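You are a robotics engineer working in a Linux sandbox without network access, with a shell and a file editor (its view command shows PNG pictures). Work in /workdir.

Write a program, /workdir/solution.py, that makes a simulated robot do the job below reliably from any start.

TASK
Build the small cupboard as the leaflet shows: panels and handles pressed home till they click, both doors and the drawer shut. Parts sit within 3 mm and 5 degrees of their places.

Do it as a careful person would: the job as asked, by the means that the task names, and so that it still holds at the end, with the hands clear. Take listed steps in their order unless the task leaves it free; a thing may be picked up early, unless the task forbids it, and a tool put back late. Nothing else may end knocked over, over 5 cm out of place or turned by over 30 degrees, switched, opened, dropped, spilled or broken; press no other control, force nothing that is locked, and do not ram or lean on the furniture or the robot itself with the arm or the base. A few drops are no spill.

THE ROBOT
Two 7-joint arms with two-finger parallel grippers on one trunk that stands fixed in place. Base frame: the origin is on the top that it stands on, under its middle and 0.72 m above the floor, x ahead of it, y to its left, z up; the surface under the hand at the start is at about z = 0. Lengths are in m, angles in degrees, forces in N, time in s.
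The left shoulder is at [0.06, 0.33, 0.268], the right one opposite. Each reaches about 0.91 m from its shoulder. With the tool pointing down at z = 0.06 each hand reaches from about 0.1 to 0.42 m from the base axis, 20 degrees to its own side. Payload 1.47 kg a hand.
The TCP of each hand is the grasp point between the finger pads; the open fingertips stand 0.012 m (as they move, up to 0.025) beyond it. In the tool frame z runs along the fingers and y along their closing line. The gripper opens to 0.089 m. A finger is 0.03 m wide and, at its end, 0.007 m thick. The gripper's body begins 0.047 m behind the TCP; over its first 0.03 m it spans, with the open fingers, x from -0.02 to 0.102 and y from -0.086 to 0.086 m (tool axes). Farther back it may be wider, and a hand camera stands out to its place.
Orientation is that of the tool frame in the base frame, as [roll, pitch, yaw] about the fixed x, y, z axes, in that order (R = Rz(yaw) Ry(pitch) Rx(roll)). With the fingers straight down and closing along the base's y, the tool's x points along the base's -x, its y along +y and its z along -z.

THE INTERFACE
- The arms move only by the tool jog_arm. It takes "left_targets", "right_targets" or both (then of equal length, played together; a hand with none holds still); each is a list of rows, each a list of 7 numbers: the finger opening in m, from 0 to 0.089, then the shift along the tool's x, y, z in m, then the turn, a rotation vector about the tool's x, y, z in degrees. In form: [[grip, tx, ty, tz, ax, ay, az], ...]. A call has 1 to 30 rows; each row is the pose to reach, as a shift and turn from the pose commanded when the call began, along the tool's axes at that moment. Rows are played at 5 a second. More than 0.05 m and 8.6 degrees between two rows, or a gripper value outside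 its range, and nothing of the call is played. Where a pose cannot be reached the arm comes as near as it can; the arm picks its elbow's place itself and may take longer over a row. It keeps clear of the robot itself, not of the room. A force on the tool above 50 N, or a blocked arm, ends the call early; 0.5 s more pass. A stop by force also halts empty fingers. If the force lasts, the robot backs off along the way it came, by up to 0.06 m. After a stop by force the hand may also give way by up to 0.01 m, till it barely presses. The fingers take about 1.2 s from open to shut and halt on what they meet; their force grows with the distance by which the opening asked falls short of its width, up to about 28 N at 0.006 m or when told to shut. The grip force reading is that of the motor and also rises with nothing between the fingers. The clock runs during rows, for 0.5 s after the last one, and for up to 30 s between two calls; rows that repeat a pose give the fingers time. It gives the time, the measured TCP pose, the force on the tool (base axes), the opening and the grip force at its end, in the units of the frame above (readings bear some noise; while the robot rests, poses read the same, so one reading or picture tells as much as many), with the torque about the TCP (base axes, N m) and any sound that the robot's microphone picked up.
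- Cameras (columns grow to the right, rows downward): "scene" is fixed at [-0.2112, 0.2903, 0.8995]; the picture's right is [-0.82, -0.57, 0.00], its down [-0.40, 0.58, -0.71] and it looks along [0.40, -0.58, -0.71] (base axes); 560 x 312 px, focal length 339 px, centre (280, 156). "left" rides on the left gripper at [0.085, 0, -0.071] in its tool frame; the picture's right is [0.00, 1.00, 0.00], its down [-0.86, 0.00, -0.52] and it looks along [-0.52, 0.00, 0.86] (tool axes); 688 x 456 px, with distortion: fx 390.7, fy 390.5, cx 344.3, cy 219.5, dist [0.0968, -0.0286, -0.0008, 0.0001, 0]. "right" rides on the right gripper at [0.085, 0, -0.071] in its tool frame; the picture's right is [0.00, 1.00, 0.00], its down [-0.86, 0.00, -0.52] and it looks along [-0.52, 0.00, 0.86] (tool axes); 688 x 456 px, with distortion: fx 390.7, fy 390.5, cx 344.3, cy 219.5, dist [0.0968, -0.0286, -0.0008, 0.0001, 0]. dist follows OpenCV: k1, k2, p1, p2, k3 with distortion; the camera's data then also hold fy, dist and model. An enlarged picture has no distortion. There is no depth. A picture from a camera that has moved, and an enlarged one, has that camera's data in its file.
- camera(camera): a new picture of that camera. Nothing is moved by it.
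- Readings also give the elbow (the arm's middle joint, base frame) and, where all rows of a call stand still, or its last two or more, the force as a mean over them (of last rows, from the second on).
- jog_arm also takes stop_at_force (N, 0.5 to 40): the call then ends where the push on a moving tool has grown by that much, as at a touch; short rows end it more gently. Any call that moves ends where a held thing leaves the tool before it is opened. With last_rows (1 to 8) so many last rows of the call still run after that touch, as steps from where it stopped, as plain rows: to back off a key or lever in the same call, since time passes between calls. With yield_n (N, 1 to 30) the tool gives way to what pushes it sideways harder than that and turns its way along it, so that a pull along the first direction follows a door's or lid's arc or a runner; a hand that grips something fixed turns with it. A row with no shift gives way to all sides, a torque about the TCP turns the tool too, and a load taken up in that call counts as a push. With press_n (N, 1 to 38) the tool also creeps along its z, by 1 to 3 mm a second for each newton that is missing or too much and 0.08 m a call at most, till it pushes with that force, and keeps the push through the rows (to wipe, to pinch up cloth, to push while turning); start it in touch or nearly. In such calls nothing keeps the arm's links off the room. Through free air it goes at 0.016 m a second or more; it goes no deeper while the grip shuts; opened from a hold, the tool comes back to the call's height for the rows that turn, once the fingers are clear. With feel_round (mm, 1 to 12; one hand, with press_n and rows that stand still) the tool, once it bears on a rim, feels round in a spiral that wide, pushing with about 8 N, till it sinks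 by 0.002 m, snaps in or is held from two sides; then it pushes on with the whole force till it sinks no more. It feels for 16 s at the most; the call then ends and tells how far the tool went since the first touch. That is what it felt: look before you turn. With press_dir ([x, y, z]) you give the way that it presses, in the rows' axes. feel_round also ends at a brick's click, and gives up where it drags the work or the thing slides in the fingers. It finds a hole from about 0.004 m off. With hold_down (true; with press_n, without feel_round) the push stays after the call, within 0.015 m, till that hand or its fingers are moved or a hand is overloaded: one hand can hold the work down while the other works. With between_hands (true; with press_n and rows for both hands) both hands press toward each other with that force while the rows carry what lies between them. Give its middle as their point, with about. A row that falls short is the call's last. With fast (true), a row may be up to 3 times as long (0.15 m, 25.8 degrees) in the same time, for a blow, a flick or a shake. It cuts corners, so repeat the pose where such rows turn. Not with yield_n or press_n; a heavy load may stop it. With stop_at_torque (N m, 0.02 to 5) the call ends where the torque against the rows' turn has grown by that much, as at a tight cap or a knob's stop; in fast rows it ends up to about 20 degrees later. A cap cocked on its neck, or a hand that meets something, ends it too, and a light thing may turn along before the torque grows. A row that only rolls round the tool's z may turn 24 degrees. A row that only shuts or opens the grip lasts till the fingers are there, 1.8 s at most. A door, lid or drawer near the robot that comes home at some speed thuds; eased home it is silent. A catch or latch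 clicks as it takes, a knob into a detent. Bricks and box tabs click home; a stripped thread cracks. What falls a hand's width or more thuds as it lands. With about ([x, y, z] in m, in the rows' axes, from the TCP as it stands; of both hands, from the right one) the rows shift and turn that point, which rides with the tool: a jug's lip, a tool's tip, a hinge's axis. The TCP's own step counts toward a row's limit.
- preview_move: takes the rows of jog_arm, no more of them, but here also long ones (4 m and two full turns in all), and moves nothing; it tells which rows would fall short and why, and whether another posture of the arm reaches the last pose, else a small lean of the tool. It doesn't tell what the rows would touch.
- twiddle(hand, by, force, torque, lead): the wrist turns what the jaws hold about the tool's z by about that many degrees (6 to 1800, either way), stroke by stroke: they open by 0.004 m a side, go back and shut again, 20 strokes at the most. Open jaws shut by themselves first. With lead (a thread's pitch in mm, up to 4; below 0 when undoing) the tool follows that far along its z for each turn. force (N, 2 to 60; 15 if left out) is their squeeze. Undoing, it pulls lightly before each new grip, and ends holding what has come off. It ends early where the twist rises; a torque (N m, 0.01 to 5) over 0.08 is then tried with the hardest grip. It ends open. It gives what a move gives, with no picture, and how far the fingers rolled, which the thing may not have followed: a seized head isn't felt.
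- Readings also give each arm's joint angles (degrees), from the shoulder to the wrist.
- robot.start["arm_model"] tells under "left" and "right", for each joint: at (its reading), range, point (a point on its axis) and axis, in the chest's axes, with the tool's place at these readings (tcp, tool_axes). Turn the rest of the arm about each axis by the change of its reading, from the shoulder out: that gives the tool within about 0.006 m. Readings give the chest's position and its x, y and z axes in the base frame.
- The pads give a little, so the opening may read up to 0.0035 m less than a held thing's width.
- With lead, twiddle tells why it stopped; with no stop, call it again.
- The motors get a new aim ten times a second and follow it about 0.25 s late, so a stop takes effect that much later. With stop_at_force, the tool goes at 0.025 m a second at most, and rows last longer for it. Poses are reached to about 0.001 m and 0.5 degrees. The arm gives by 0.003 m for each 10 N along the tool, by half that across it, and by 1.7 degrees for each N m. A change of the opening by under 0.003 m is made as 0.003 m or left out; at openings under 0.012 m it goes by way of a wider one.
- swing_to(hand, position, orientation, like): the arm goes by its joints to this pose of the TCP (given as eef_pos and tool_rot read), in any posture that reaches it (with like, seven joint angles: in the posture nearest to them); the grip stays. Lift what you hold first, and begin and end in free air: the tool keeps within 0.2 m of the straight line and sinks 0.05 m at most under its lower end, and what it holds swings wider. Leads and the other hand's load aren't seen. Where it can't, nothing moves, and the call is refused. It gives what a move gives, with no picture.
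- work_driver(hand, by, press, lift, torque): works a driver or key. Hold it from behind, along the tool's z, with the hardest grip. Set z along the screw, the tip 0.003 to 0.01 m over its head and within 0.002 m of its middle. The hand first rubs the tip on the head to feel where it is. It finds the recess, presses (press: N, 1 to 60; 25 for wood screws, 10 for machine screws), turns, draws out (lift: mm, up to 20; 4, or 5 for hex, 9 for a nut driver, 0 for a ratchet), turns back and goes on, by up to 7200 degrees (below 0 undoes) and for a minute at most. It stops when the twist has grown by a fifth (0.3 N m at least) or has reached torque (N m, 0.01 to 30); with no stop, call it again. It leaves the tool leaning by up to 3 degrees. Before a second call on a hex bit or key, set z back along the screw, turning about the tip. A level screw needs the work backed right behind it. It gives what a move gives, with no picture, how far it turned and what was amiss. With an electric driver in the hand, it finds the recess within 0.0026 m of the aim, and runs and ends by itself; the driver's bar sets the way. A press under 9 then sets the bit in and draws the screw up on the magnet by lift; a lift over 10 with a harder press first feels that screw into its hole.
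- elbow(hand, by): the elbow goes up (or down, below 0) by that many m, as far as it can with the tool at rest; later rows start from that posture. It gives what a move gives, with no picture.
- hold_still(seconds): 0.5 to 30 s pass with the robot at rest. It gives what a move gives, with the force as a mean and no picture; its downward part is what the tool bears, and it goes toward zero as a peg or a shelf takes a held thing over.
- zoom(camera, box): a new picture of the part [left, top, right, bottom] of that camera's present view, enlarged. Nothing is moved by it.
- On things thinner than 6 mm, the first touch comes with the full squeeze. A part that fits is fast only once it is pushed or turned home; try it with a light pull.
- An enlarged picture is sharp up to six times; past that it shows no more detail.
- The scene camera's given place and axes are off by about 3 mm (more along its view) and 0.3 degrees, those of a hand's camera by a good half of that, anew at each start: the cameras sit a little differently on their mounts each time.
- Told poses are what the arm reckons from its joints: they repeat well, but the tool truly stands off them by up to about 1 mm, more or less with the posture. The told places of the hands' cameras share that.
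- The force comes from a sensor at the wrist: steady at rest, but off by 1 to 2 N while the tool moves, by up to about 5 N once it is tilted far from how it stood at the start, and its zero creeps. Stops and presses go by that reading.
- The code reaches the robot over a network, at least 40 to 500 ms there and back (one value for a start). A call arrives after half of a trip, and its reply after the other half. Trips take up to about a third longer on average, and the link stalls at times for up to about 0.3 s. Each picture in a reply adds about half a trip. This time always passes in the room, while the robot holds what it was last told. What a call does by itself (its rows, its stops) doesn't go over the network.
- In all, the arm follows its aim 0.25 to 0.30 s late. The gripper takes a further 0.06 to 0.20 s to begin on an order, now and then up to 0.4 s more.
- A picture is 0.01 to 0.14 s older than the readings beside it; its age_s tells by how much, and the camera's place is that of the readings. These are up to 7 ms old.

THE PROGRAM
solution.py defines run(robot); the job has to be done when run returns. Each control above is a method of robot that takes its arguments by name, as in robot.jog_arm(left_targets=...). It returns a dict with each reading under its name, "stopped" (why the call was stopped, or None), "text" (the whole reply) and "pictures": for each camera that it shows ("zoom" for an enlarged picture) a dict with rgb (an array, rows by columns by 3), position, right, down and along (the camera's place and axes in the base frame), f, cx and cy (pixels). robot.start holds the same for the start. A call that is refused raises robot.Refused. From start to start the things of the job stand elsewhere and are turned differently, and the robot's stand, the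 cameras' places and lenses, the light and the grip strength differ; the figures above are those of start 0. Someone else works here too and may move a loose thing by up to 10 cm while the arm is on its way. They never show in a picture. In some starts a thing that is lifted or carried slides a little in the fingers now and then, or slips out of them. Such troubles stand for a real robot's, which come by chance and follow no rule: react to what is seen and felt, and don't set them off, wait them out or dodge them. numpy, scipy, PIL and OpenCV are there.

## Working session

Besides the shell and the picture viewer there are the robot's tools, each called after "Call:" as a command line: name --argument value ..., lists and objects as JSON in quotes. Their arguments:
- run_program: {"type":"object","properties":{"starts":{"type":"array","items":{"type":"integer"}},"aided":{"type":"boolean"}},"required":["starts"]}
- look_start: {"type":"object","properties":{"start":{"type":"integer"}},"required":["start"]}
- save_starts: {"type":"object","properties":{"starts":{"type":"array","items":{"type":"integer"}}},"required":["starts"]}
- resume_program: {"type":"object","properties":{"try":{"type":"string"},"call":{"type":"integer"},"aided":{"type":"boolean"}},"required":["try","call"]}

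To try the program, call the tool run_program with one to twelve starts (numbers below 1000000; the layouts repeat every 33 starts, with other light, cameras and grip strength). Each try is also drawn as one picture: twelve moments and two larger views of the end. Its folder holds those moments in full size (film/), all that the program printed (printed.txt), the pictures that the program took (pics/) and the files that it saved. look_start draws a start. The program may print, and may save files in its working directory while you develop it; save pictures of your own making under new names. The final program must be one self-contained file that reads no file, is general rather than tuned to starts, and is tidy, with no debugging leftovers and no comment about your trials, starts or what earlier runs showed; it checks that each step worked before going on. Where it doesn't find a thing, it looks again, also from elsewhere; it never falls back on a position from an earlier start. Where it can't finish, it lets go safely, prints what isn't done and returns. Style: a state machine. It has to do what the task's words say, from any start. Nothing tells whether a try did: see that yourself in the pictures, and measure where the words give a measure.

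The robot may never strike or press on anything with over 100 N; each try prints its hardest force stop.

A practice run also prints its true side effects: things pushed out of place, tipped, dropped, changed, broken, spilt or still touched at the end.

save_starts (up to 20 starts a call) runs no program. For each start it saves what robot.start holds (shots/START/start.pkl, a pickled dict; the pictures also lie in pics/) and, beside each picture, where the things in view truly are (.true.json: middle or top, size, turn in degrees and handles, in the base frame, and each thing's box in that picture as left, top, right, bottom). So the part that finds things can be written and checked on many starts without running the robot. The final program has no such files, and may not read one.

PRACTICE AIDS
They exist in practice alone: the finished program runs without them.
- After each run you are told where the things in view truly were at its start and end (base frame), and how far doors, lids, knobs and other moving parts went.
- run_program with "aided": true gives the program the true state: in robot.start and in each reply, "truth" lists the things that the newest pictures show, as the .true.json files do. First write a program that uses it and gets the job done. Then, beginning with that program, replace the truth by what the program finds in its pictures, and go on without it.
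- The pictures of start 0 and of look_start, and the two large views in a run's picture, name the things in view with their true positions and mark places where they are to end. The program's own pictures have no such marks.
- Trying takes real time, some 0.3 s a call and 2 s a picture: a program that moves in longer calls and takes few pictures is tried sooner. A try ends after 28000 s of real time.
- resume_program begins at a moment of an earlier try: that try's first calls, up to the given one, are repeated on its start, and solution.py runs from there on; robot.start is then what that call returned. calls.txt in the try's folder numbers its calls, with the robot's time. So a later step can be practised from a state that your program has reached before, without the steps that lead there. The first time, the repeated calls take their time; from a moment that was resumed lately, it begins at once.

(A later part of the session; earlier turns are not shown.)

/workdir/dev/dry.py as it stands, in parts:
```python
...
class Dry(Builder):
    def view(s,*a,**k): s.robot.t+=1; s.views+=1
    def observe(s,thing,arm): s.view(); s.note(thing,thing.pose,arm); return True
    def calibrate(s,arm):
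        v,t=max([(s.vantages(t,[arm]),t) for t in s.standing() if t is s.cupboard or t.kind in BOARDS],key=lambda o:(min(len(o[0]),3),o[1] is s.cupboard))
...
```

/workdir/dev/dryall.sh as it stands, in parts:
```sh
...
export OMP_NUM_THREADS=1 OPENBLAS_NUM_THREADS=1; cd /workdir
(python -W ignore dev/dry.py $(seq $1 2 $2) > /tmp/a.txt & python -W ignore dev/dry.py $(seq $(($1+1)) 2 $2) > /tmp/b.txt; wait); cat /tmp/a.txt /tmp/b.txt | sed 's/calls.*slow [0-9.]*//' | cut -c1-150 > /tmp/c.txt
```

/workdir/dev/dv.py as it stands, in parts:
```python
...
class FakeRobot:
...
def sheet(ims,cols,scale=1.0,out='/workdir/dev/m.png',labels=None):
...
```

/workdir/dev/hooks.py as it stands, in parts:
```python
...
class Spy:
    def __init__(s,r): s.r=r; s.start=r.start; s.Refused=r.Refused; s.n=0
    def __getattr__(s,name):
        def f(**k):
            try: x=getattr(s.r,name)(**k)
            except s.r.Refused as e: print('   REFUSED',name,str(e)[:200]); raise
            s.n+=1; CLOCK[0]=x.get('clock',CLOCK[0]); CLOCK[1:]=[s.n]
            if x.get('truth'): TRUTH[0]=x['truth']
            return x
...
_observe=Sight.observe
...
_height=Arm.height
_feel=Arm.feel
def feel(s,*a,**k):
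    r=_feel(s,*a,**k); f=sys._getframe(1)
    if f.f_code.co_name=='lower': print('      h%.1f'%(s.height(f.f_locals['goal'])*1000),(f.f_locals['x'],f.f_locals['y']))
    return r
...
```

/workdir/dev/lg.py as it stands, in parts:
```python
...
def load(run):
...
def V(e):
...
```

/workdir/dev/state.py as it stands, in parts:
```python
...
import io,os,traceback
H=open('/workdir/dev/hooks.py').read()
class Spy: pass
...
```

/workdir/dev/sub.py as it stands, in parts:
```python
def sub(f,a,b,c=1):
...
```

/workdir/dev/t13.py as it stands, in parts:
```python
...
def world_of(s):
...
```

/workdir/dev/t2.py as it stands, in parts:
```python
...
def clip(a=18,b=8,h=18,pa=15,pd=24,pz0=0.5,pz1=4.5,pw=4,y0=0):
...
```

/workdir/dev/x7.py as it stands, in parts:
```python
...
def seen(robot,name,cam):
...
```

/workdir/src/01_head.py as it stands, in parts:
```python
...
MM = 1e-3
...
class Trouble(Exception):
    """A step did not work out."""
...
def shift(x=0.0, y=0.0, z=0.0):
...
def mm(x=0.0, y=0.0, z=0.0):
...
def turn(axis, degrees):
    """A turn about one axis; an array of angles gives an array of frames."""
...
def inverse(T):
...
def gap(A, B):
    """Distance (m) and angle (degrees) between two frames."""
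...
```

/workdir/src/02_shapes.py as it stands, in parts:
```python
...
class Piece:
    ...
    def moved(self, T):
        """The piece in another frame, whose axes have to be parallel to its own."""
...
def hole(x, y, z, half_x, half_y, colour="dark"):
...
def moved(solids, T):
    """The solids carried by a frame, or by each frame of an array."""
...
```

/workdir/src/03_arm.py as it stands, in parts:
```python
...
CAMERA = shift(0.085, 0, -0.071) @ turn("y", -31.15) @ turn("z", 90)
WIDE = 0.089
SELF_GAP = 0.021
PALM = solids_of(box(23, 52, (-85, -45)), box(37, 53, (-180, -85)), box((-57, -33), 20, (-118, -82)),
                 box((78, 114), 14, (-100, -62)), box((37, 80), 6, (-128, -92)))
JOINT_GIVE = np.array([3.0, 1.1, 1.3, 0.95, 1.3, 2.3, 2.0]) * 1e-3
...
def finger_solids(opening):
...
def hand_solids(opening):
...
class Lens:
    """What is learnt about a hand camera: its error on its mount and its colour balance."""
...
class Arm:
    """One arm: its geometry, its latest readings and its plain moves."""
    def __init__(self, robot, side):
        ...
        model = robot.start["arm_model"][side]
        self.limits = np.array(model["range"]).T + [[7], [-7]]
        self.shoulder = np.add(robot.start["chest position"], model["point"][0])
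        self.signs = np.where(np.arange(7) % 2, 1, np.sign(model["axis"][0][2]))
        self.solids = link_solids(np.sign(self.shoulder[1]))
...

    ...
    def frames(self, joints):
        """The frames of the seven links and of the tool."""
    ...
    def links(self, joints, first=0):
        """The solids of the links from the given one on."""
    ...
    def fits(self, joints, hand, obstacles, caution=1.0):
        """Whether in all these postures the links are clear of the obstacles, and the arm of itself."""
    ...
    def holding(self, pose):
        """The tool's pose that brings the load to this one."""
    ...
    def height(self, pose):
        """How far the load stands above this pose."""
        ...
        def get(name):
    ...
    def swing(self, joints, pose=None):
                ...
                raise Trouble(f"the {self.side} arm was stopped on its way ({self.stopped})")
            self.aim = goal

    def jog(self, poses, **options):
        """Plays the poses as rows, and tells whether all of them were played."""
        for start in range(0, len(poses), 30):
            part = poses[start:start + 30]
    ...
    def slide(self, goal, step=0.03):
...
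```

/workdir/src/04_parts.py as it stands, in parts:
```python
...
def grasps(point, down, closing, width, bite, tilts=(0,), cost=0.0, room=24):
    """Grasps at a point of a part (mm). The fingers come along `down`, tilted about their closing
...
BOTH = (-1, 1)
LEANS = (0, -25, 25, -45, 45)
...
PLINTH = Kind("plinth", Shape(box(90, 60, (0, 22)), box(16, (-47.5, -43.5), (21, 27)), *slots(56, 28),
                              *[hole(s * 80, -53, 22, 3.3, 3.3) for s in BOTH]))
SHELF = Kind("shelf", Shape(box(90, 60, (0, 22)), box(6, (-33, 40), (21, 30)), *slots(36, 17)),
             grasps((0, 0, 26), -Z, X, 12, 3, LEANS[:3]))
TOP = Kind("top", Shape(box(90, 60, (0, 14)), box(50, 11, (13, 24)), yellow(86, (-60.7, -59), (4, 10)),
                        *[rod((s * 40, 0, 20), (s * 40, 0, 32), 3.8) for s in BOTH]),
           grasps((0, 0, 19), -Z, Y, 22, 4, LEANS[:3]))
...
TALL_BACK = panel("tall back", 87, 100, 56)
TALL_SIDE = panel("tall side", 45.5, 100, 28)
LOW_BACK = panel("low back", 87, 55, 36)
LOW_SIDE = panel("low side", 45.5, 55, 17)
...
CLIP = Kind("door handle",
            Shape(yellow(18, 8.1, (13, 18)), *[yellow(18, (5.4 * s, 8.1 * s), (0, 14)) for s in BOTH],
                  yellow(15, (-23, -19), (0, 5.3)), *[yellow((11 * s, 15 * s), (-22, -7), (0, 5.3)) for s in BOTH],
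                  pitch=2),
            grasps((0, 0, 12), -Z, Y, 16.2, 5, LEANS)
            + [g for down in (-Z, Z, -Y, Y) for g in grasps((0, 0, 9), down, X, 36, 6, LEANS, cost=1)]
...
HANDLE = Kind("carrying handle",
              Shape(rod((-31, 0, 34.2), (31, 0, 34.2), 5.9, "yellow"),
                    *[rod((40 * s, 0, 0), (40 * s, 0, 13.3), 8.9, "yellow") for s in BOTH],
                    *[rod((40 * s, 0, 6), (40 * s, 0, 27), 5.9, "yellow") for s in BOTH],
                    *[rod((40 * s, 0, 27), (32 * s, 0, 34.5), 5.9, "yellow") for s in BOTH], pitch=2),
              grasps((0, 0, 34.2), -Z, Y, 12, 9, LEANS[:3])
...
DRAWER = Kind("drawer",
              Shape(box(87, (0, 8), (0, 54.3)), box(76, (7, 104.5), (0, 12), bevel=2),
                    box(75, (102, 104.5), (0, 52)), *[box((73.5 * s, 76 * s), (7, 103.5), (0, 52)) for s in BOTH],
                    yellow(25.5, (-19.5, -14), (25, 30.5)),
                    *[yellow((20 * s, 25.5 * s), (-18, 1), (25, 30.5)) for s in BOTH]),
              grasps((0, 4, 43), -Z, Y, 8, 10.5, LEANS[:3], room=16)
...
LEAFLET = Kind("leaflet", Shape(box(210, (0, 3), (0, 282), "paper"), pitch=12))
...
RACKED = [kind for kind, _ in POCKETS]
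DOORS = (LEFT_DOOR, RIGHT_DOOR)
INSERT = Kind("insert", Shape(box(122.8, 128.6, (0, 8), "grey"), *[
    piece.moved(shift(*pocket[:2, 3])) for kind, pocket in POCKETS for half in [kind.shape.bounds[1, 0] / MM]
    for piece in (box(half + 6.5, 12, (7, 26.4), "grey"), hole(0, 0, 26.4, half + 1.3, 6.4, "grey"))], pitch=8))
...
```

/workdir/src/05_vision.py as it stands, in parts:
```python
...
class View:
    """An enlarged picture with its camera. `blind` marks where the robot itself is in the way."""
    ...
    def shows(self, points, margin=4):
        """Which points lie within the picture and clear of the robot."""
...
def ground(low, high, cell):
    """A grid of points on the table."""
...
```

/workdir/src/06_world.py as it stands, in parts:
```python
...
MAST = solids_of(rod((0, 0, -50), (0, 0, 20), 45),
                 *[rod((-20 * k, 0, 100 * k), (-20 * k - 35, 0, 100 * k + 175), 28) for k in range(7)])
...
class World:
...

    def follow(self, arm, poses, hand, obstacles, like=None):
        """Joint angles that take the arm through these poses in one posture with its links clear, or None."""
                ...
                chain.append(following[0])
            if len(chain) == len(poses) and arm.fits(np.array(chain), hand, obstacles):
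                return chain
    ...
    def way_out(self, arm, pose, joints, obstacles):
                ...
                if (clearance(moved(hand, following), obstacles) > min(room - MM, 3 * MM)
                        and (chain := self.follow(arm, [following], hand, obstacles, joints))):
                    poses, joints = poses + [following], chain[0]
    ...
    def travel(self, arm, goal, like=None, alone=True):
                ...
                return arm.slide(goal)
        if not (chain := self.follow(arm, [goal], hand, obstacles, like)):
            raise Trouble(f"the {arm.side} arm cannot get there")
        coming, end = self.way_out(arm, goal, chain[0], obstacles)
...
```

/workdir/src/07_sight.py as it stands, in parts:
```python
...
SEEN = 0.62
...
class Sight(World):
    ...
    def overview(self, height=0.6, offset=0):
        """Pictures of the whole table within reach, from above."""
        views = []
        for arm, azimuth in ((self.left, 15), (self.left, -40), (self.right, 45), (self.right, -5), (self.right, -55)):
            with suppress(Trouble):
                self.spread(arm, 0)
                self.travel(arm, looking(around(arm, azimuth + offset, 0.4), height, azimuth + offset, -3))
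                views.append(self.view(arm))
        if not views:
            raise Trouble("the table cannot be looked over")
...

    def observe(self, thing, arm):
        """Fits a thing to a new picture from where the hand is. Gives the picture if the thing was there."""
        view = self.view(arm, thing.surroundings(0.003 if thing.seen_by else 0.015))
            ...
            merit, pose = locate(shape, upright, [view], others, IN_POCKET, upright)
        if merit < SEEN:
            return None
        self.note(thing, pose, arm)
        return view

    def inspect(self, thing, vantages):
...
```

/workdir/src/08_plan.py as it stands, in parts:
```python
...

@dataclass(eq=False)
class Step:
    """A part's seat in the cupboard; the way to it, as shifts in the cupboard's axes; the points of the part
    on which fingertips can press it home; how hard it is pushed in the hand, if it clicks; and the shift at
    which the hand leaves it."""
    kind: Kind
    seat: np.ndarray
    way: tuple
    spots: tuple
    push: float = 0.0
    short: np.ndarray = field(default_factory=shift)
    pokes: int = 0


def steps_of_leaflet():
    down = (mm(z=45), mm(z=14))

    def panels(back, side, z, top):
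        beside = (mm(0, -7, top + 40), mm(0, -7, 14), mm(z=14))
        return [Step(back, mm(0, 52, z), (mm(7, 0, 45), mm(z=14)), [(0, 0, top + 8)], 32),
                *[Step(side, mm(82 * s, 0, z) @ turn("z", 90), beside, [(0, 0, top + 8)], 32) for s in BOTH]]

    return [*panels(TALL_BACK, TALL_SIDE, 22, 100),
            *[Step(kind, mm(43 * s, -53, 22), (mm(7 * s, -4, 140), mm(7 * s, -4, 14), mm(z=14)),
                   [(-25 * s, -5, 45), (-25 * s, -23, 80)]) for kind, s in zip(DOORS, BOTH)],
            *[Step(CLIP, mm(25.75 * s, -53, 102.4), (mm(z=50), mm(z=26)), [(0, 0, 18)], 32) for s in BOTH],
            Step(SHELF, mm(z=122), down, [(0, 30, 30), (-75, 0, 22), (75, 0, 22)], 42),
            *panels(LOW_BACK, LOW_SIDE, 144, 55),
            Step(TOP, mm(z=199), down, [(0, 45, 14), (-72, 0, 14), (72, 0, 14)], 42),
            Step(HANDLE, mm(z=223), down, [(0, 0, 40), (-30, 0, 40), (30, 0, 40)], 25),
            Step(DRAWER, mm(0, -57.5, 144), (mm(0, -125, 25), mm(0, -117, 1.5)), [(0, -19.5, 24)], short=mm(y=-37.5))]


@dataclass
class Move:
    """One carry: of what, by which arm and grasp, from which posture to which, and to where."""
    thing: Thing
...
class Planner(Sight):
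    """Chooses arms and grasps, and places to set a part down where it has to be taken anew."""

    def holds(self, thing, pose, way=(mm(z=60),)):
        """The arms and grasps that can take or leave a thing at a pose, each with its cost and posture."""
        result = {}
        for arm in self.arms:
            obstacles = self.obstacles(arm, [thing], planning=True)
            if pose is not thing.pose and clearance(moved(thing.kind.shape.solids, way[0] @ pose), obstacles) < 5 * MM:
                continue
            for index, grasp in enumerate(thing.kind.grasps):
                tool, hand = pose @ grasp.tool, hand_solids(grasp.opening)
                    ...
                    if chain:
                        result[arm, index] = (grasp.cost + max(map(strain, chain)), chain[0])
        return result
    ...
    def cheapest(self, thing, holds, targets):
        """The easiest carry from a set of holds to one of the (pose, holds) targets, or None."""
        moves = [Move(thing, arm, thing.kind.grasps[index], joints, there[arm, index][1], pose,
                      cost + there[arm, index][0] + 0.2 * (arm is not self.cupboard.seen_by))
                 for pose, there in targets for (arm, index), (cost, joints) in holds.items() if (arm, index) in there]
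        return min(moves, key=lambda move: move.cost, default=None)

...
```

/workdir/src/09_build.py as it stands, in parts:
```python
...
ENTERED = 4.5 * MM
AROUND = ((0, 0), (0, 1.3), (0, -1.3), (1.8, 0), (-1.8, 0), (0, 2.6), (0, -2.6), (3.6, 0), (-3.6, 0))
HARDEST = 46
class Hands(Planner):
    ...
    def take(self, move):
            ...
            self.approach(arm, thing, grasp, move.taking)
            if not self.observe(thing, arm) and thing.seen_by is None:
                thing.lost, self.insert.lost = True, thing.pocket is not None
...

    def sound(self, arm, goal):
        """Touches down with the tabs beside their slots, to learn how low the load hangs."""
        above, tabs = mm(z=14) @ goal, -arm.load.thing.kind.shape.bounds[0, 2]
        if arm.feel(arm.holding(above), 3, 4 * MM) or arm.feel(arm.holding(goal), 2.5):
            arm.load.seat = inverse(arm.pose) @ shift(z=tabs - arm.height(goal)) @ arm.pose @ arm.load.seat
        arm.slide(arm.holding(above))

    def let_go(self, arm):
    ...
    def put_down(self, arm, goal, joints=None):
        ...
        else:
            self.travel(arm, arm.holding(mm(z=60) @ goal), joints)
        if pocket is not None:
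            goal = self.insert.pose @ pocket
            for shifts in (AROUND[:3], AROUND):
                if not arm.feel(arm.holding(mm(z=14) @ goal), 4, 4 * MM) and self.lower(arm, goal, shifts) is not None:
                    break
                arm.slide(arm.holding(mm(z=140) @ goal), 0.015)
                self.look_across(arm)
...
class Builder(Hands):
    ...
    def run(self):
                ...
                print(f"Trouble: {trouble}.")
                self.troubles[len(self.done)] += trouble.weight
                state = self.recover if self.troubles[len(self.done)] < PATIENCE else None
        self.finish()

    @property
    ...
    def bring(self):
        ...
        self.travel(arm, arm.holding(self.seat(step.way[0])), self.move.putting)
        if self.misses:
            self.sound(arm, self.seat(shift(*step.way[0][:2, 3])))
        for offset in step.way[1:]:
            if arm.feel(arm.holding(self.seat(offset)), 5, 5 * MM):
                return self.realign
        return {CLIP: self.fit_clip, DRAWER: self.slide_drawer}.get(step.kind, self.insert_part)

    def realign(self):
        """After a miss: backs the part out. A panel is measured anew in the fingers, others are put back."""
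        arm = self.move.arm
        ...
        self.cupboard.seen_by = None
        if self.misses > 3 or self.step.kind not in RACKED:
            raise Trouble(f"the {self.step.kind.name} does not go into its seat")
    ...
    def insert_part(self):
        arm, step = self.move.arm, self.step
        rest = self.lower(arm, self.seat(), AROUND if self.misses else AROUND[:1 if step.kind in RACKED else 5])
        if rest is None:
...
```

```bash
cd /workdir && cat > dev/cov.py <<'EOF'
exec(open('/workdir/dev/t13.py').read().split("if __name__")[0])
W=World(FakeRobot(0))
pts=[]
for s in range(33):
    w=world_of(s)
    if w: pts+=[(t.kind,t.middle) for t in w.things if t.pocket is None and t.kind is not LEAFLET]
pickle.dump([(k.name,p) for k,p in pts],open('/workdir/dev/pts.pkl','wb'))
P=np.array([p for k,p in pts]); print(P.min(0),P.max(0))
for k in (CLIP,HANDLE,DRAWER,PLINTH,SHELF,TOP,INSERT):
    Q=np.array([p for kk,p in pts if kk is k]); print(k.name,len(Q),Q.min(0),Q.max(0))
EOF
python dev/cov.py
cat > dev/cov2.py <<'EOF'
exec(open('/workdir/dev/dv.py').read())
pts=pickle.load(open('/workdir/dev/pts.pkl','rb'))
W=World(FakeRobot(0))
grid=ground((-0.2,-0.95),(0.8,0.7),0.005)
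def cover(poses,opening=0):
    n=np.zeros(grid.shape[:2])
    for side,az,r,h,tilt in poses:
        arm=getattr(W,side); other=W.other(arm); T=looking(around(arm,az,r),h,az,tilt)
        ch=W.follow(arm,[T],hand_solids(opening),W.obstacles(arm,planning=True))
        if not ch: print('unreachable',side,az,r,h,tilt); continue
        C=T@CAMERA
        p=dict(rgb=np.full((456,688,3),60,np.uint8),position=C[:3,3],right=C[:3,0],down=C[:3,1],along=C[:3,2],f=410,cx=344,cy=220)
        q=W.parked[other]
        bodies=np.vstack([MAST,arm.links(ch[0])[:3],other.links(q),moved(PALM,other.frames(q)[7])])
        v=View(p,Lens(balance=np.ones(3)),moved(finger_solids(opening),T),bodies)
        n+=v.shows(grid.reshape(-1,3)+[0,0,.01],15).reshape(n.shape)
    im=np.uint8(np.dstack([np.clip(n*70,0,255)]*3)).transpose(1,0,2)[::-1,::-1].copy(); im=cv2.resize(im,None,fx=2,fy=2,interpolation=0)
    for name,p in pts:
        cv2.circle(im,(int((0.7-p[1])*400),int((0.8-p[0])*400)),2,(0,200,255) if 'handle' in name else (255,120,0),-1)
    for a in W.arms: cv2.circle(im,(int((0.7-a.shoulder[1])*400),int((0.8-a.shoulder[0])*400)),25,(0,0,255),1)
    return im
if __name__=='__main__':
    old=[(s,a,.4,.6,-3) for s,a in (('left',15),('left',-40),('right',45),('right',-5),('right',-55))]
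    sheet([cover(old),cover(old,WIDE),cover(old+[('right',-100,.33,.55,-3)]),cover([(s,a,.4,.6,-3) for s,a in (('left',15),('left',-40),('right',45),('right',-5),('right',-55),('right',-105))])],2,.8)
EOF
python dev/cov2.py
```

```text
[ 0.02 -0.85  0.01] [0.62 0.44 0.03]
door handle 60 [ 0.02 -0.8   0.01] [0.62 0.08 0.01]
carrying handle 33 [ 0.04 -0.85  0.01] [ 0.56 -0.05  0.01]
drawer 33 [ 0.37 -0.78  0.03] [ 0.6  -0.26  0.03]
plinth 33 [ 0.17 -0.33  0.01] [0.46 0.15 0.01]
shelf 32 [ 0.03 -0.74  0.01] [ 0.44 -0.03  0.01]
top 33 [ 0.28 -0.58  0.02] [0.48 0.11 0.02]
insert 33 [ 0.21 -0.09  0.01] [0.39 0.44 0.01]
```

View /workdir/dev/m.png

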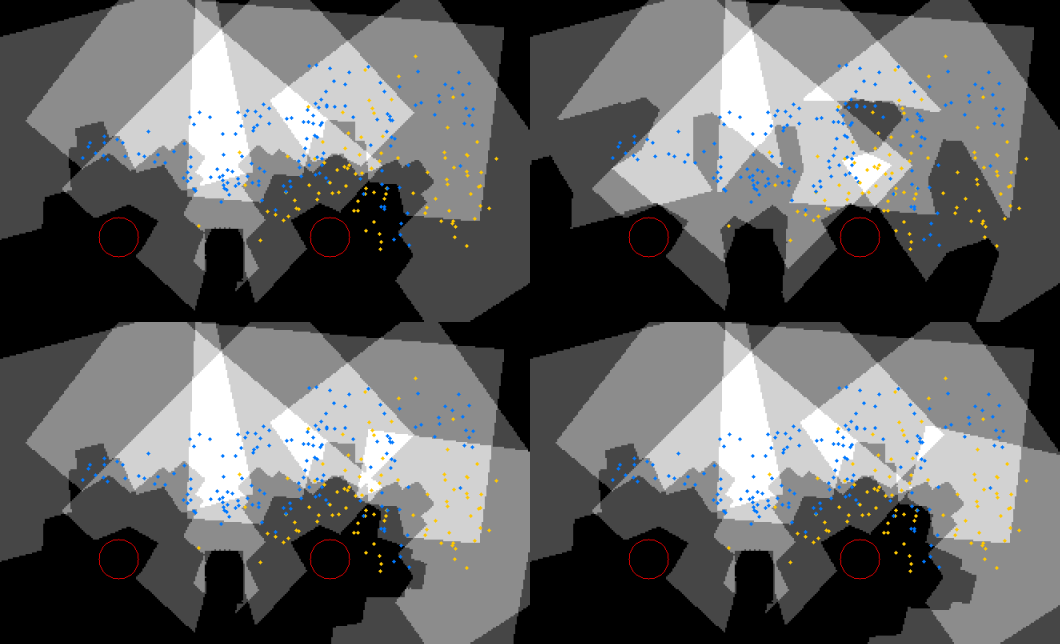

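```bash
cd /workdir && cat > dev/t31.py <<'EOF'
exec(open('/workdir/dev/cov2.py').read().split("if __name__")[0])
A=[(s,a,.4,.6,-3) for s,a in (('left',15),('left',-40),('right',45),('right',-5),('right',-55))]
B=[(s,a,.38,.6,-3) for s,a in (('left',15),('left',-40),('right',45),('right',-5),('right',-50),('right',-90))]
C=[(s,a,.36,.6,-3) for s,a in (('left',15),('left',-40),('right',50),('right',0),('right',-45),('right',-85))]
D=[(s,a+12,.36,.56,-3) for s,a in (('left',15),('left',-40),('right',50),('right',0),('right',-45),('right',-85))]
sheet([cover(A,WIDE),cover(B,WIDE),cover(C,WIDE),cover(D,WIDE)],2,.8)
EOF
python dev/t31.py
```

```text
(no output)
```

View /workdir/dev/m.png

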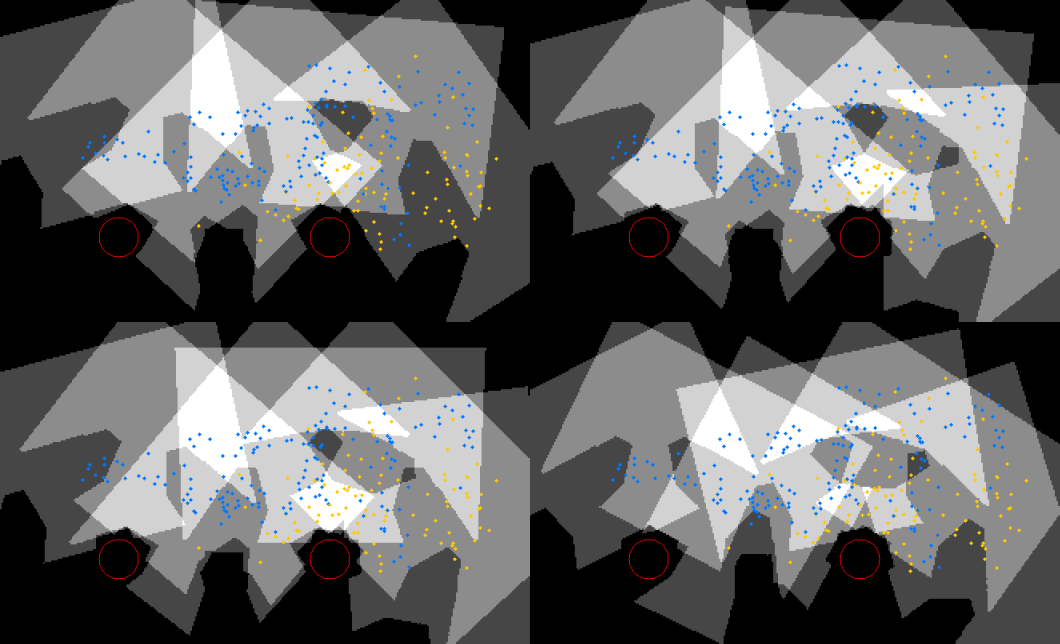

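```bash
cd /workdir && cat > dev/t32.py <<'EOF'
exec(open('/workdir/dev/lg.py').read().split("if __name__")[0])
ims=[]
for run in ('028_start118','028_start137','028_start115','027_start109','026_start125','026_start112'):
    L=load(run); seen=set()
    for e in L:
        v=V(e)
        if v.focal<430 and (e['side'],e['width']>.05) not in seen:
            seen.add((e['side'],e['width']>.05))
            m=v.cover(moved(finger_solids(e['width']),e['pose'])[:4],-1.5*MM); b=v.rgb[m]; b=b[b.sum(1)<=np.median(b.sum(1))].mean(0)+1
            print(run,e['n'],e['side'],'%.3f'%e['width'],m.sum(),b,b.mean()/b)
            if e['width']>.05: im=v.rgb[:,:,::-1].copy(); im[m&~(cv2.erode(np.uint8(m),np.ones((3,3)))>0)]=(0,0,255); ims.append(im)
sheet(ims[:4],2,.6)
EOF
python dev/t32.py
```

```text
028_start118 0 left 0.000 14830 [34.28 31.37 28.82] [0.92 1.   1.09]
028_start118 2 right 0.000 14934 [32.61 29.66 27.38] [0.92 1.01 1.09]
028_start118 28 left 0.088 25851 [40.59 35.79 31.61] [0.89 1.01 1.14]
028_start118 33 right 0.088 26876 [35.82 32.22 29.38] [0.91 1.01 1.11]
028_start137 0 left 0.000 14686 [36.33 34.8  33.02] [0.96 1.   1.05]
028_start137 2 right 0.000 14808 [35.08 33.29 31.81] [0.95 1.   1.05]
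028_start137 42 left 0.089 27356 [34.98 31.67 27.58] [0.9  0.99 1.14]
028_start115 0 left 0.000 14838 [31.47 27.98 24.72] [0.89 1.   1.14]
028_start115 2 right 0.000 14797 [39.29 34.23 30.15] [0.88 1.01 1.15]
028_start115 41 right 0.089 25501 [37.89 31.65 26.47] [0.84 1.01 1.21]
027_start109 0 left 0.000 14931 [32.97 29.55 25.49] [0.89 0.99 1.15]
027_start109 2 right 0.000 14901 [31.11 30.69 27.96] [0.96 0.97 1.07]
026_start125 0 left 0.000 14747 [30.19 29.11 27.21] [0.96 0.99 1.06]
026_start125 2 right 0.000 14948 [38.52 38.69 37.08] [0.99 0.98 1.03]
026_start112 0 left 0.000 14725 [36.07 34.2  33.82] [0.96 1.01 1.03]
026_start112 2 right 0.000 14856 [32.89 34.11 36.1 ] [1.04 1.01 0.95]
026_start112 48 right 0.088 26878 [21.28 21.45 22.34] [1.02 1.01 0.97]
026_start112 64 left 0.089 25102 [31.13 27.96 25.32] [0.9  1.01 1.11]
```

View /workdir/dev/m.png

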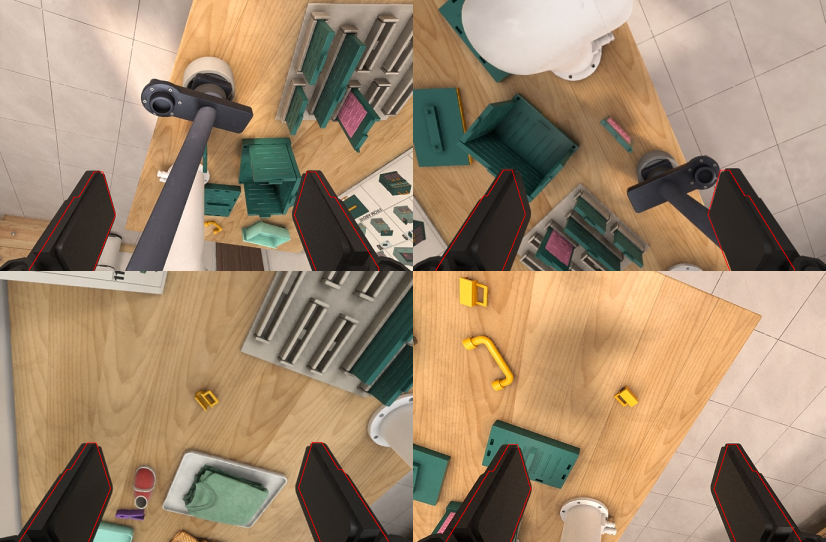

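```bash
cd /workdir && cat > dev/t31.py <<'EOF'
exec(open('/workdir/dev/cov2.py').read().split("if __name__")[0].replace('def cover(poses,opening=0)','def cover(poses)').replace('for side,az,r,h,tilt in poses','for side,az,r,h,tilt,opening in poses'))
C=[(s,a,.36,.6,-3,o) for s,a,o in (('left',-40,0),('left',5,WIDE),('right',50,0),('right',5,WIDE),('right',-40,WIDE),('right',-85,WIDE))]
D=[(s,a,.37,.6,-3,o) for s,a,o in (('left',-30,0),('left',-65,WIDE),('left',15,WIDE),('right',20,0),('right',55,WIDE),('right',-25,WIDE),('right',-75,WIDE))]
sheet([cover(C),cover(D)],2,.8)
EOF
python dev/t31.py
```

```text
(no output)
```

View /workdir/dev/m.png

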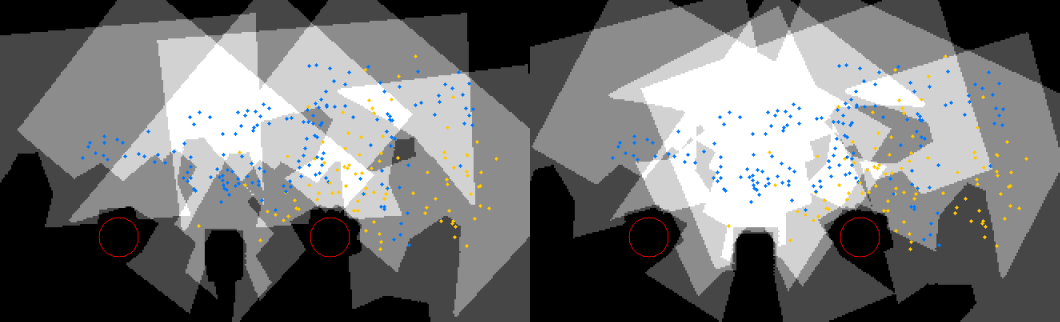

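```bash
cd /workdir && grep -h -B3 -A6 REFUSED runs/028_start102/out.txt | grep -v '^   #' | cut -c1-260 | head -40; echo; grep -c REFUSED runs/02[678]*/out.txt; grep -h REFUSED runs/02[678]*/out.txt | cut -c1-220 | sort | uniq -c | sort -rn | head; grep -h PLAN runs/02[78]*/out.txt | python3 -c "
import sys,re,numpy as np
Q=[]
for l in sys.stdin:
    m=re.findall(r'\[([^\]]*)\]',l); Q+=[list(map(int,x.split())) for x in m]
Q=np.array(Q); print(len(Q)); print(np.percentile(Q,[0,2,10,50,90,98,100],axis=0).astype(int)); print(Q[np.abs(Q[:,4])>80])"
```

```text
  v17 r observe insert [ 0.6 -0.5  0. ] [ 0.   0.  -0.3] q0.84 err [-0.6  0. ] 0.2 
#64 t140 PLAN tall back right g0 cost 1.3 final True q [ 41  -7   0 147   0  40 -49] -> [  23  -23  -30  158  163  -44 -154]
  v18 r observe tall back [-0.1 -0.1  0. ] [0.2 0.  0. ] q0.97 err [-0.1 -0.3] 0.2 
   REFUSED swing_to it found no way there; nothing moved
   REFUSED swing_to it found no way there; nothing moved
  v19 look_across tall back [12.6  0.2  5.3] [  0.  -17.3   0. ] q0.98
  v20 r observe plinth [-0.1  0.1  0. ] [ 0.   0.  -0.1] q0.92 err [0.4 0.4] -0.1 
Trouble: the right arm cannot get there.
--
      h0.2 (1.8, 0)
#131 t268 PLAN tall back right g0 cost 1.3 final True q [ 40  -7   0 147   0  40 -49] -> [  23  -23  -30  158  163  -44 -154]
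  v22 r observe tall back [-1.2 -0.2  0. ] [ 0.4  0.  -0.3] q0.93 err [-0.2 -0.8] -0.1 
   REFUSED swing_to it found no way there; nothing moved
   REFUSED swing_to it found no way there; nothing moved
  v23 look_across tall back [11.8  0.1  5. ] [  0.  -17.7   0. ] q0.98
  v24 r observe plinth [ 0.2 -0.   0. ] [0. 0. 0.] q0.91 err [0.6 0.4] -0.1 
Trouble: the right arm cannot get there.
--
      h0.4 (0, 1.3)
#193 t385 PLAN tall back right g0 cost 1.3 final True q [ 40  -7   0 147   0  40 -49] -> [  23  -24  -30  158  162  -44 -154]
  v26 r observe tall back [-1.  -0.7  0. ] [-0.2 -0.  -0.1] q0.96 err [-0.4 -0.5] 0.1 
   REFUSED swing_to it found no way there; nothing moved
   REFUSED swing_to it found no way there; nothing moved
  v27 look_across tall back [12.4  0.3  4.8] [  0.  -17.7   0. ] q0.98
  v28 r observe plinth [-0.2 -0.   0. ] [ 0.  0. -0.] q0.93 err [0.3 0.4] -0.1 
Trouble: the right arm cannot get there.
--
      h4.3 (0, 0)
#229 t454 PLAN tall back right g0 cost 1.3 final True q [ 41  -7   0 147   0  40 -48] -> [  23  -23  -30  158  163  -44 -154]
  v29 r observe tall back [0.2 0.3 0. ] [-0.2  0.  -2.4] q0.95 err [0.6 0.6] -2.2 tilt 0/6 
   REFUSED swing_to it found no way there; nothing moved
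   REFUSED swing_to it found no way there; nothing moved
  v30 look_across tall back [-5.5  0.5  4.6] [-0.   3.5 -0. ] q0.99
  v31 r observe plinth [ 0.  -0.2  0. ] [0. 0. 0.] q0.82 err [0.4 0.2] -0.1 
   REFUSED swing_to it found no way there; nothing moved
   REFUSED swing_to it found no way there; nothing moved
      h-5.0 (0, 0)
  v32 look_across tall back [-24.8   0.3  42.4] [-0.  20.4 -0. ] q0.98
  v33 r observe plinth [0. 0. 0.] [0. 0. 0.] q0.91 err [0.4 0.2] -0.1 
Trouble: the right arm cannot get there.

runs/026_start101/out.txt:0
runs/026_start104/out.txt:8
runs/026_start112/out.txt:4
runs/026_start125/out.txt:0
runs/027_start103/out.txt:0
runs/027_start106/out.txt:0
runs/027_start109/out.txt:0
runs/027_start117/out.txt:0
runs/028_start102/out.txt:21
runs/028_start107/out.txt:0
runs/028_start115/out.txt:0
runs/028_start118/out.txt:1
runs/028_start121/out.txt:3
runs/028_start129/out.txt:0
runs/028_start137/out.txt:3
runs/028_start145/out.txt:2
     42    REFUSED swing_to it found no way there; nothing moved
304
[[ -93  -91  -75   55 -134  -49 -162]
 [ -88  -56  -60   64  -42  -44 -154]
 [ -27  -41    0   86    0   25  -80]
 [  41   -2    0  146    0   46   -9]
 [  73   36    0  169   12   68   84]
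 [  86   56    0  173  163  102  123]
 [ 153   86   30  173  167  133  132]]
[[  23  -23  -30  158  163  -44 -154]
 [  23  -23  -30  158  163  -44 -154]
 [  23  -23  -30  158  163  -44 -154]
 [  23  -24  -30  158  162  -44 -154]
 [  23  -23  -30  158  163  -44 -154]
 [  24  -23  -30  158  163  -44 -154]
 [  23  -23  -30  158  163  -44 -154]
 [  23  -23  -30  158  163  -44 -154]
 [  23  -23  -30  158  163  -44 -154]
 [  23  -23  -30  158  163  -44 -154]
 [  59  -46  -75  171  112  -49 -110]
 [  15  -17  -30  164  163  -31  -64]
 [  14  -17  -30  164  163  -31  -65]
 [  14  -17  -30  164  163  -31  -65]
 [ -15   13    0  136   81  103  -60]
 [  88  -10  -30  166  167  -23 -129]
 [  88  -10  -30  166  167  -23 -129]
 [  69  -28  -60  172  130  -33 -142]
 [  69  -28  -60  172  130  -33 -142]
 [ -89   10    0  160 -134  -31   18]]
```

```bash
cd /workdir && cp -r src src_ctx6 && cat > /tmp/e.py <<'EOF'
import sys; sys.path.insert(0,'/workdir/dev')
from sub import sub
# 1 overview
sub('src/07_sight.py','''        """Pictures of the whole table within reach, from above."""
        views = []
        for arm, azimuth in ((self.left, 15), (self.left, -40), (self.right, 45), (self.right, -5), (self.right, -55)):
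            with suppress(Trouble):
                self.spread(arm, 0)
                self.travel(arm, looking(around(arm, azimuth + offset, 0.4), height, azimuth + offset, -3))
                views.append(self.view(arm))
''','''        """Pictures of the whole table within reach, from above. A camera's first one shows its shut fingers,
        whose black sets the colour balance."""
        views = []
        for arm, azimuths in ((self.left, (-40, 5)), (self.right, (50, 5, -40, -85))):
            for azimuth in np.add(azimuths, offset):
                with suppress(Trouble):
                    self.spread(arm, 0 if arm.lens.balance is None else WIDE)
                    self.travel(arm, looking(around(arm, azimuth, 0.375), height, azimuth, -3))
                    views.append(self.view(arm))
''')
# 2 flipped wrist
sub('src/03_arm.py','''        self.limits = np.array(model["range"]).T + [[7], [-7]]
''','''        self.limits = np.array(model["range"]).T + [[7], [-7]]
        self.limits[:, 4] = -FOREARM_ROLL, FOREARM_ROLL
''')
sub('src/03_arm.py','''SELF_GAP = 0.021
''','''SELF_GAP = 0.021
FOREARM_ROLL = 105
''')
sub('src/03_arm.py','''            self.aim = goal

''','''            self.aim = goal
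            if np.abs(self.joints - stage).max() > 35:
                raise Trouble(f"the {self.side} arm does not take the planned posture")

''')
sub('src/04_parts.py','''*[hole(s * 80, -53, 22, 3.3, 3.3) for s in BOTH]))''','''*[hole(s * 80, -53, 22, 3.3, 3.3) for s in BOTH]),
              grasps((0, -45.5, 25), -Z, Y, 4, 2, LEANS[:3]))''')
# 3 caution, penalty
sub('src/06_world.py','def follow(self, arm, poses, hand, obstacles, like=None):','def follow(self, arm, poses, hand, obstacles, like=None, caution=1.0):')
sub('src/06_world.py','arm.fits(np.array(chain), hand, obstacles):','arm.fits(np.array(chain), hand, obstacles, caution):')
sub('src/06_world.py','''        if not (chain := self.follow(arm, [goal], hand, obstacles, like)):
''','''        if not (chain := (self.follow(arm, [goal], hand, obstacles, like)
                          or self.follow(arm, [goal], hand, obstacles, like, 0.5))):
''')
sub('src/06_world.py','self.follow(arm, [following], hand, obstacles, joints))):','self.follow(arm, [following], hand, obstacles, joints, 0.7))):')
sub('src/04_parts.py','''@dataclass
class Grasp:''','''@dataclass(eq=False)
class Grasp:''')
sub('src/08_plan.py','''    """Chooses arms and grasps, and places to set a part down where it has to be taken anew."""

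''','''    """Chooses arms and grasps, and places to set a part down where it has to be taken anew."""

    def __init__(self, robot):
        super().__init__(robot)
        self.failures = Counter()

''')
sub('src/08_plan.py','for index, grasp in enumerate(thing.kind.grasps):','for grasp in thing.kind.grasps:')
sub('src/08_plan.py','result[arm, index] = (grasp.cost + max(map(strain, chain)), chain[0])','result[arm, grasp] = (grasp.cost + max(map(strain, chain)), chain[0])')
sub('src/08_plan.py','''        moves = [Move(thing, arm, thing.kind.grasps[index], joints, there[arm, index][1], pose,
                      cost + there[arm, index][0] + 0.2 * (arm is not self.cupboard.seen_by))
                 for pose, there in targets for (arm, index), (cost, joints) in holds.items() if (arm, index) in there]
''','''        moves = [Move(thing, arm, grasp, joints, there[arm, grasp][1], pose, cost + there[arm, grasp][0]
                      + 0.2 * (arm is not self.cupboard.seen_by) + 0.5 * self.failures[thing, arm, grasp])
                 for pose, there in targets for (arm, grasp), (cost, joints) in holds.items() if (arm, grasp) in there]
''')
sub('src/09_build.py','''                self.troubles[len(self.done)] += trouble.weight
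''','''                self.troubles[len(self.done)] += trouble.weight
                if self.move:
                    self.failures[self.move.thing, self.move.arm, self.move.grasp] += 1
''')
# 4 sounding
sub('src/08_plan.py','''    """A part's seat in the cupboard; the way to it, as shifts in the cupboard's axes; the points of the part
    on which fingertips can press it home; how hard it is pushed in the hand, if it clicks; and the shift at
    which the hand leaves it."""
    kind: Kind
    seat: np.ndarray
    way: tuple
    spots: tuple
    push: float = 0.0
    short: np.ndarray = field(default_factory=shift)
''','''    """One part's step. Shifts are from its seat, in the cupboard's axes."""
    kind: Kind
    seat: np.ndarray                                    # its frame in the cupboard
    way: tuple                                          # the shifts through which it comes
    ledge: np.ndarray                                   # a shift at which it would rest beside its seat
    spots: tuple                                        # its points (mm) on which fingertips can press it home
    push: float = 0.0                                   # how hard it is pushed in the hand, if it clicks
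    short: np.ndarray = field(default_factory=shift)    # the shift at which the hand leaves it
''')
a=open('/workdir/src/08_plan.py').read()
i,j=a.index('def steps_of_leaflet'),a.index('@dataclass\nclass Move')
a=a[:i]+'''def steps_of_leaflet():
    def lowered(x, y, high=45, ledge=8):
        return (mm(x, y, high), mm(x, y, ledge + 6), mm(z=ledge + 6)), mm(x, y, ledge)

    def panels(back, side, z, top):
        return [Step(back, mm(0, 52, z), *lowered(7, 0), [(0, 0, top + 8)], 32),
                *[Step(side, mm(82 * s, 0, z) @ turn("z", 90), *lowered(0, -7, top + 40), [(0, 0, top + 8)], 32)
                  for s in BOTH]]

    return [*panels(TALL_BACK, TALL_SIDE, 22, 100),
            *[Step(kind, mm(43 * s, -53, 22), *lowered(7 * s, -4, 140), [(-25 * s, -5, 45), (-25 * s, -23, 80)])
              for kind, s in zip(DOORS, BOTH)],
            *[Step(CLIP, mm(25.75 * s, -53, 102.4), *lowered(24 * s, 7, 50, 19), [(0, 0, 18)], 32) for s in BOTH],
            Step(SHELF, mm(z=122), *lowered(0, 7), [(0, 30, 30), (-75, 0, 22), (75, 0, 22)], 42),
            *panels(LOW_BACK, LOW_SIDE, 144, 55),
            Step(TOP, mm(z=199), *lowered(0, 7), [(0, 45, 14), (-72, 0, 14), (72, 0, 14)], 42),
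            Step(HANDLE, mm(z=223), *lowered(7, 0), [(0, 0, 40), (-30, 0, 40), (30, 0, 40)], 25),
            Step(DRAWER, mm(0, -57.5, 144), (mm(0, -125, 25), mm(0, -117, 1.5)), None, [(0, -19.5, 24)],
                 short=mm(y=-37.5))]


'''+a[j:]
open('/workdir/src/08_plan.py','w').write(a)
sub('src/09_build.py','''    def sound(self, arm, goal):
        """Touches down with the tabs beside their slots, to learn how low the load hangs."""
        above, tabs = mm(z=14) @ goal, -arm.load.thing.kind.shape.bounds[0, 2]
        if arm.feel(arm.holding(above), 3, 4 * MM) or arm.feel(arm.holding(goal), 2.5):
            arm.load.seat = inverse(arm.pose) @ shift(z=tabs - arm.height(goal)) @ arm.pose @ arm.load.seat
        arm.slide(arm.holding(above))
''','''    def sound(self, arm, ledge):
        """Lowers the load onto a ledge, to learn how far it has slid down between the fingers."""
        above = mm(z=6) @ ledge
        if arm.feel(arm.holding(above), 3, 4 * MM) or arm.feel(arm.holding(mm(z=-4) @ ledge), 2.5):
            slid = arm.height(ledge)
            if MM < slid < 0.04:
                arm.load.seat = inverse(arm.pose) @ shift(z=-slid) @ arm.pose @ arm.load.seat
        arm.slide(arm.holding(above) if arm.height(above) < 0 else mm(z=6) @ arm.aim)
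''')
sub('src/09_build.py','''        if self.misses:
            self.sound(arm, self.seat(shift(*step.way[0][:2, 3])))
        for offset in step.way[1:]:
            if arm.feel(arm.holding(self.seat(offset)), 5, 5 * MM):
                return self.realign
''','''        if step.ledge is not None:
            self.sound(arm, self.seat(step.ledge))
        if arm.feel(arm.holding(self.seat(step.way[-1])), 5, 5 * MM):
            return self.realign
''')
sub('src/09_build.py','''        """After a miss: backs the part out. A panel is measured anew in the fingers, others are put back."""''','''        """After a miss: backs the part out, and measures anew how it is held and where it is to go."""''')
sub('src/09_build.py','if self.misses > 3 or self.step.kind not in RACKED:','if self.misses > (2 if self.step.kind in RACKED else 1):')
sub('src/09_build.py','AROUND if self.misses else AROUND[:1 if step.kind in RACKED else 5])','AROUND[:13 if self.misses else 5])')
sub('src/09_build.py','AROUND = ((0, 0), (0, 1.3), (0, -1.3), (1.8, 0), (-1.8, 0), (0, 2.6), (0, -2.6), (3.6, 0), (-3.6, 0))','AROUND = sorted(product(np.arange(-2, 3) * 1.8, np.arange(-2, 3) * 1.6), key=np.linalg.norm)')
sub('src/09_build.py','''            for shifts in (AROUND[:3], AROUND):
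                if not arm.feel(arm.holding(mm(z=14) @ goal), 4, 4 * MM) and self.lower(arm, goal, shifts) is not None:
                    break
''','''            for shifts in (AROUND[:9], AROUND):
                self.sound(arm, goal @ mm(0, 9, 10.4) @ shift(z=-thing.kind.shape.bounds[0, 2]))
                arm.slide(arm.holding(mm(z=24) @ goal))
                if not arm.feel(arm.holding(mm(z=14) @ goal), 4) and self.lower(arm, goal, shifts) is not None:
                    break
''')
sub('src/09_build.py','''            self.travel(arm, arm.holding(mm(z=60) @ goal), joints)
        if pocket''','''            self.travel(arm, arm.holding(mm(z=60) @ goal @ mm(y=0 if pocket is None else 9)), joints)
        if pocket''')
# 8
sub('src/07_sight.py','''    def observe(self, thing, arm):
        """Fits a thing to a new picture from where the hand is. Gives the picture if the thing was there."""''','''    def observe(self, thing, arm, enough=SEEN):
        """Fits a thing to a new picture from where the hand is. Gives the picture if it matches well enough."""''')
sub('src/07_sight.py','''        if merit < SEEN:
            return None
        self.note(thing, pose, arm)
        return view
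''','''        if merit > SEEN:
            self.note(thing, pose, arm)
        return view if merit > enough else None
''')
sub('src/09_build.py','if not self.observe(thing, arm) and thing.seen_by is None:','if not self.observe(thing, arm, 0.35 if thing.seen_by else SEEN):')
sub('dev/hooks.py','def observe(s,thing,arm):\n    old=thing.pose; r=_observe(s,thing,arm)','def observe(s,thing,arm,*a):\n    old=thing.pose; r=_observe(s,thing,arm,*a)')
sub('dev/dry.py','def observe(s,thing,arm):','def observe(s,thing,arm,*a):')
sub('dev/hooks.py',"print('   REFUSED',name,str(e)[:200]); raise","print('   REFUSED',name,str(e)[:100],np.int32(k.get('like',0)),np.int32(s.last.get(k.get('hand','left')+'_joint angles',0)),[f.name for f in traceback.extract_stack()][-9:-4]); raise")
sub('dev/hooks.py',"s.Refused=r.Refused; s.n=0","s.Refused=r.Refused; s.n=0; s.last={}")
sub('dev/hooks.py',"            if x.get('truth'): TRUTH[0]=x['truth']","            if 'left_joint angles' in x: s.last=x\n            if x.get('truth'): TRUTH[0]=x['truth']")
sub('dev/hooks.py',"_feel=Arm.feel","""_sound=Hands.sound
def sound(s,arm,ledge):
    old=arm.load.seat; _sound(s,arm,ledge); print('      sounded %.1f applied %.1f'%(SOUND[0]*1000,gap(old,arm.load.seat)[0]*1000))
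Hands.sound=sound
SOUND=[0]
_feel=Arm.feel""")
sub('dev/hooks.py',"    if f.f_code.co_name=='lower': print('      h%.1f'%(s.height(f.f_locals['goal'])*1000),(f.f_locals['x'],f.f_locals['y']))","    if f.f_code.co_name=='lower': print('      h%.1f (%.1f %.1f)'%(s.height(f.f_locals['goal'])*1000,f.f_locals['x'],f.f_locals['y']))\n    if f.f_code.co_name=='sound': SOUND[0]=s.height(f.f_locals['ledge'])")
EOF
python /tmp/e.py; (dev/dryall.sh 0 32 &) ; grep -v '^   #' runs/028_start118/out.txt | sed -n '/left door is in/,$p' | cut -c1-200 | head -70
```

```text
(no output)
```

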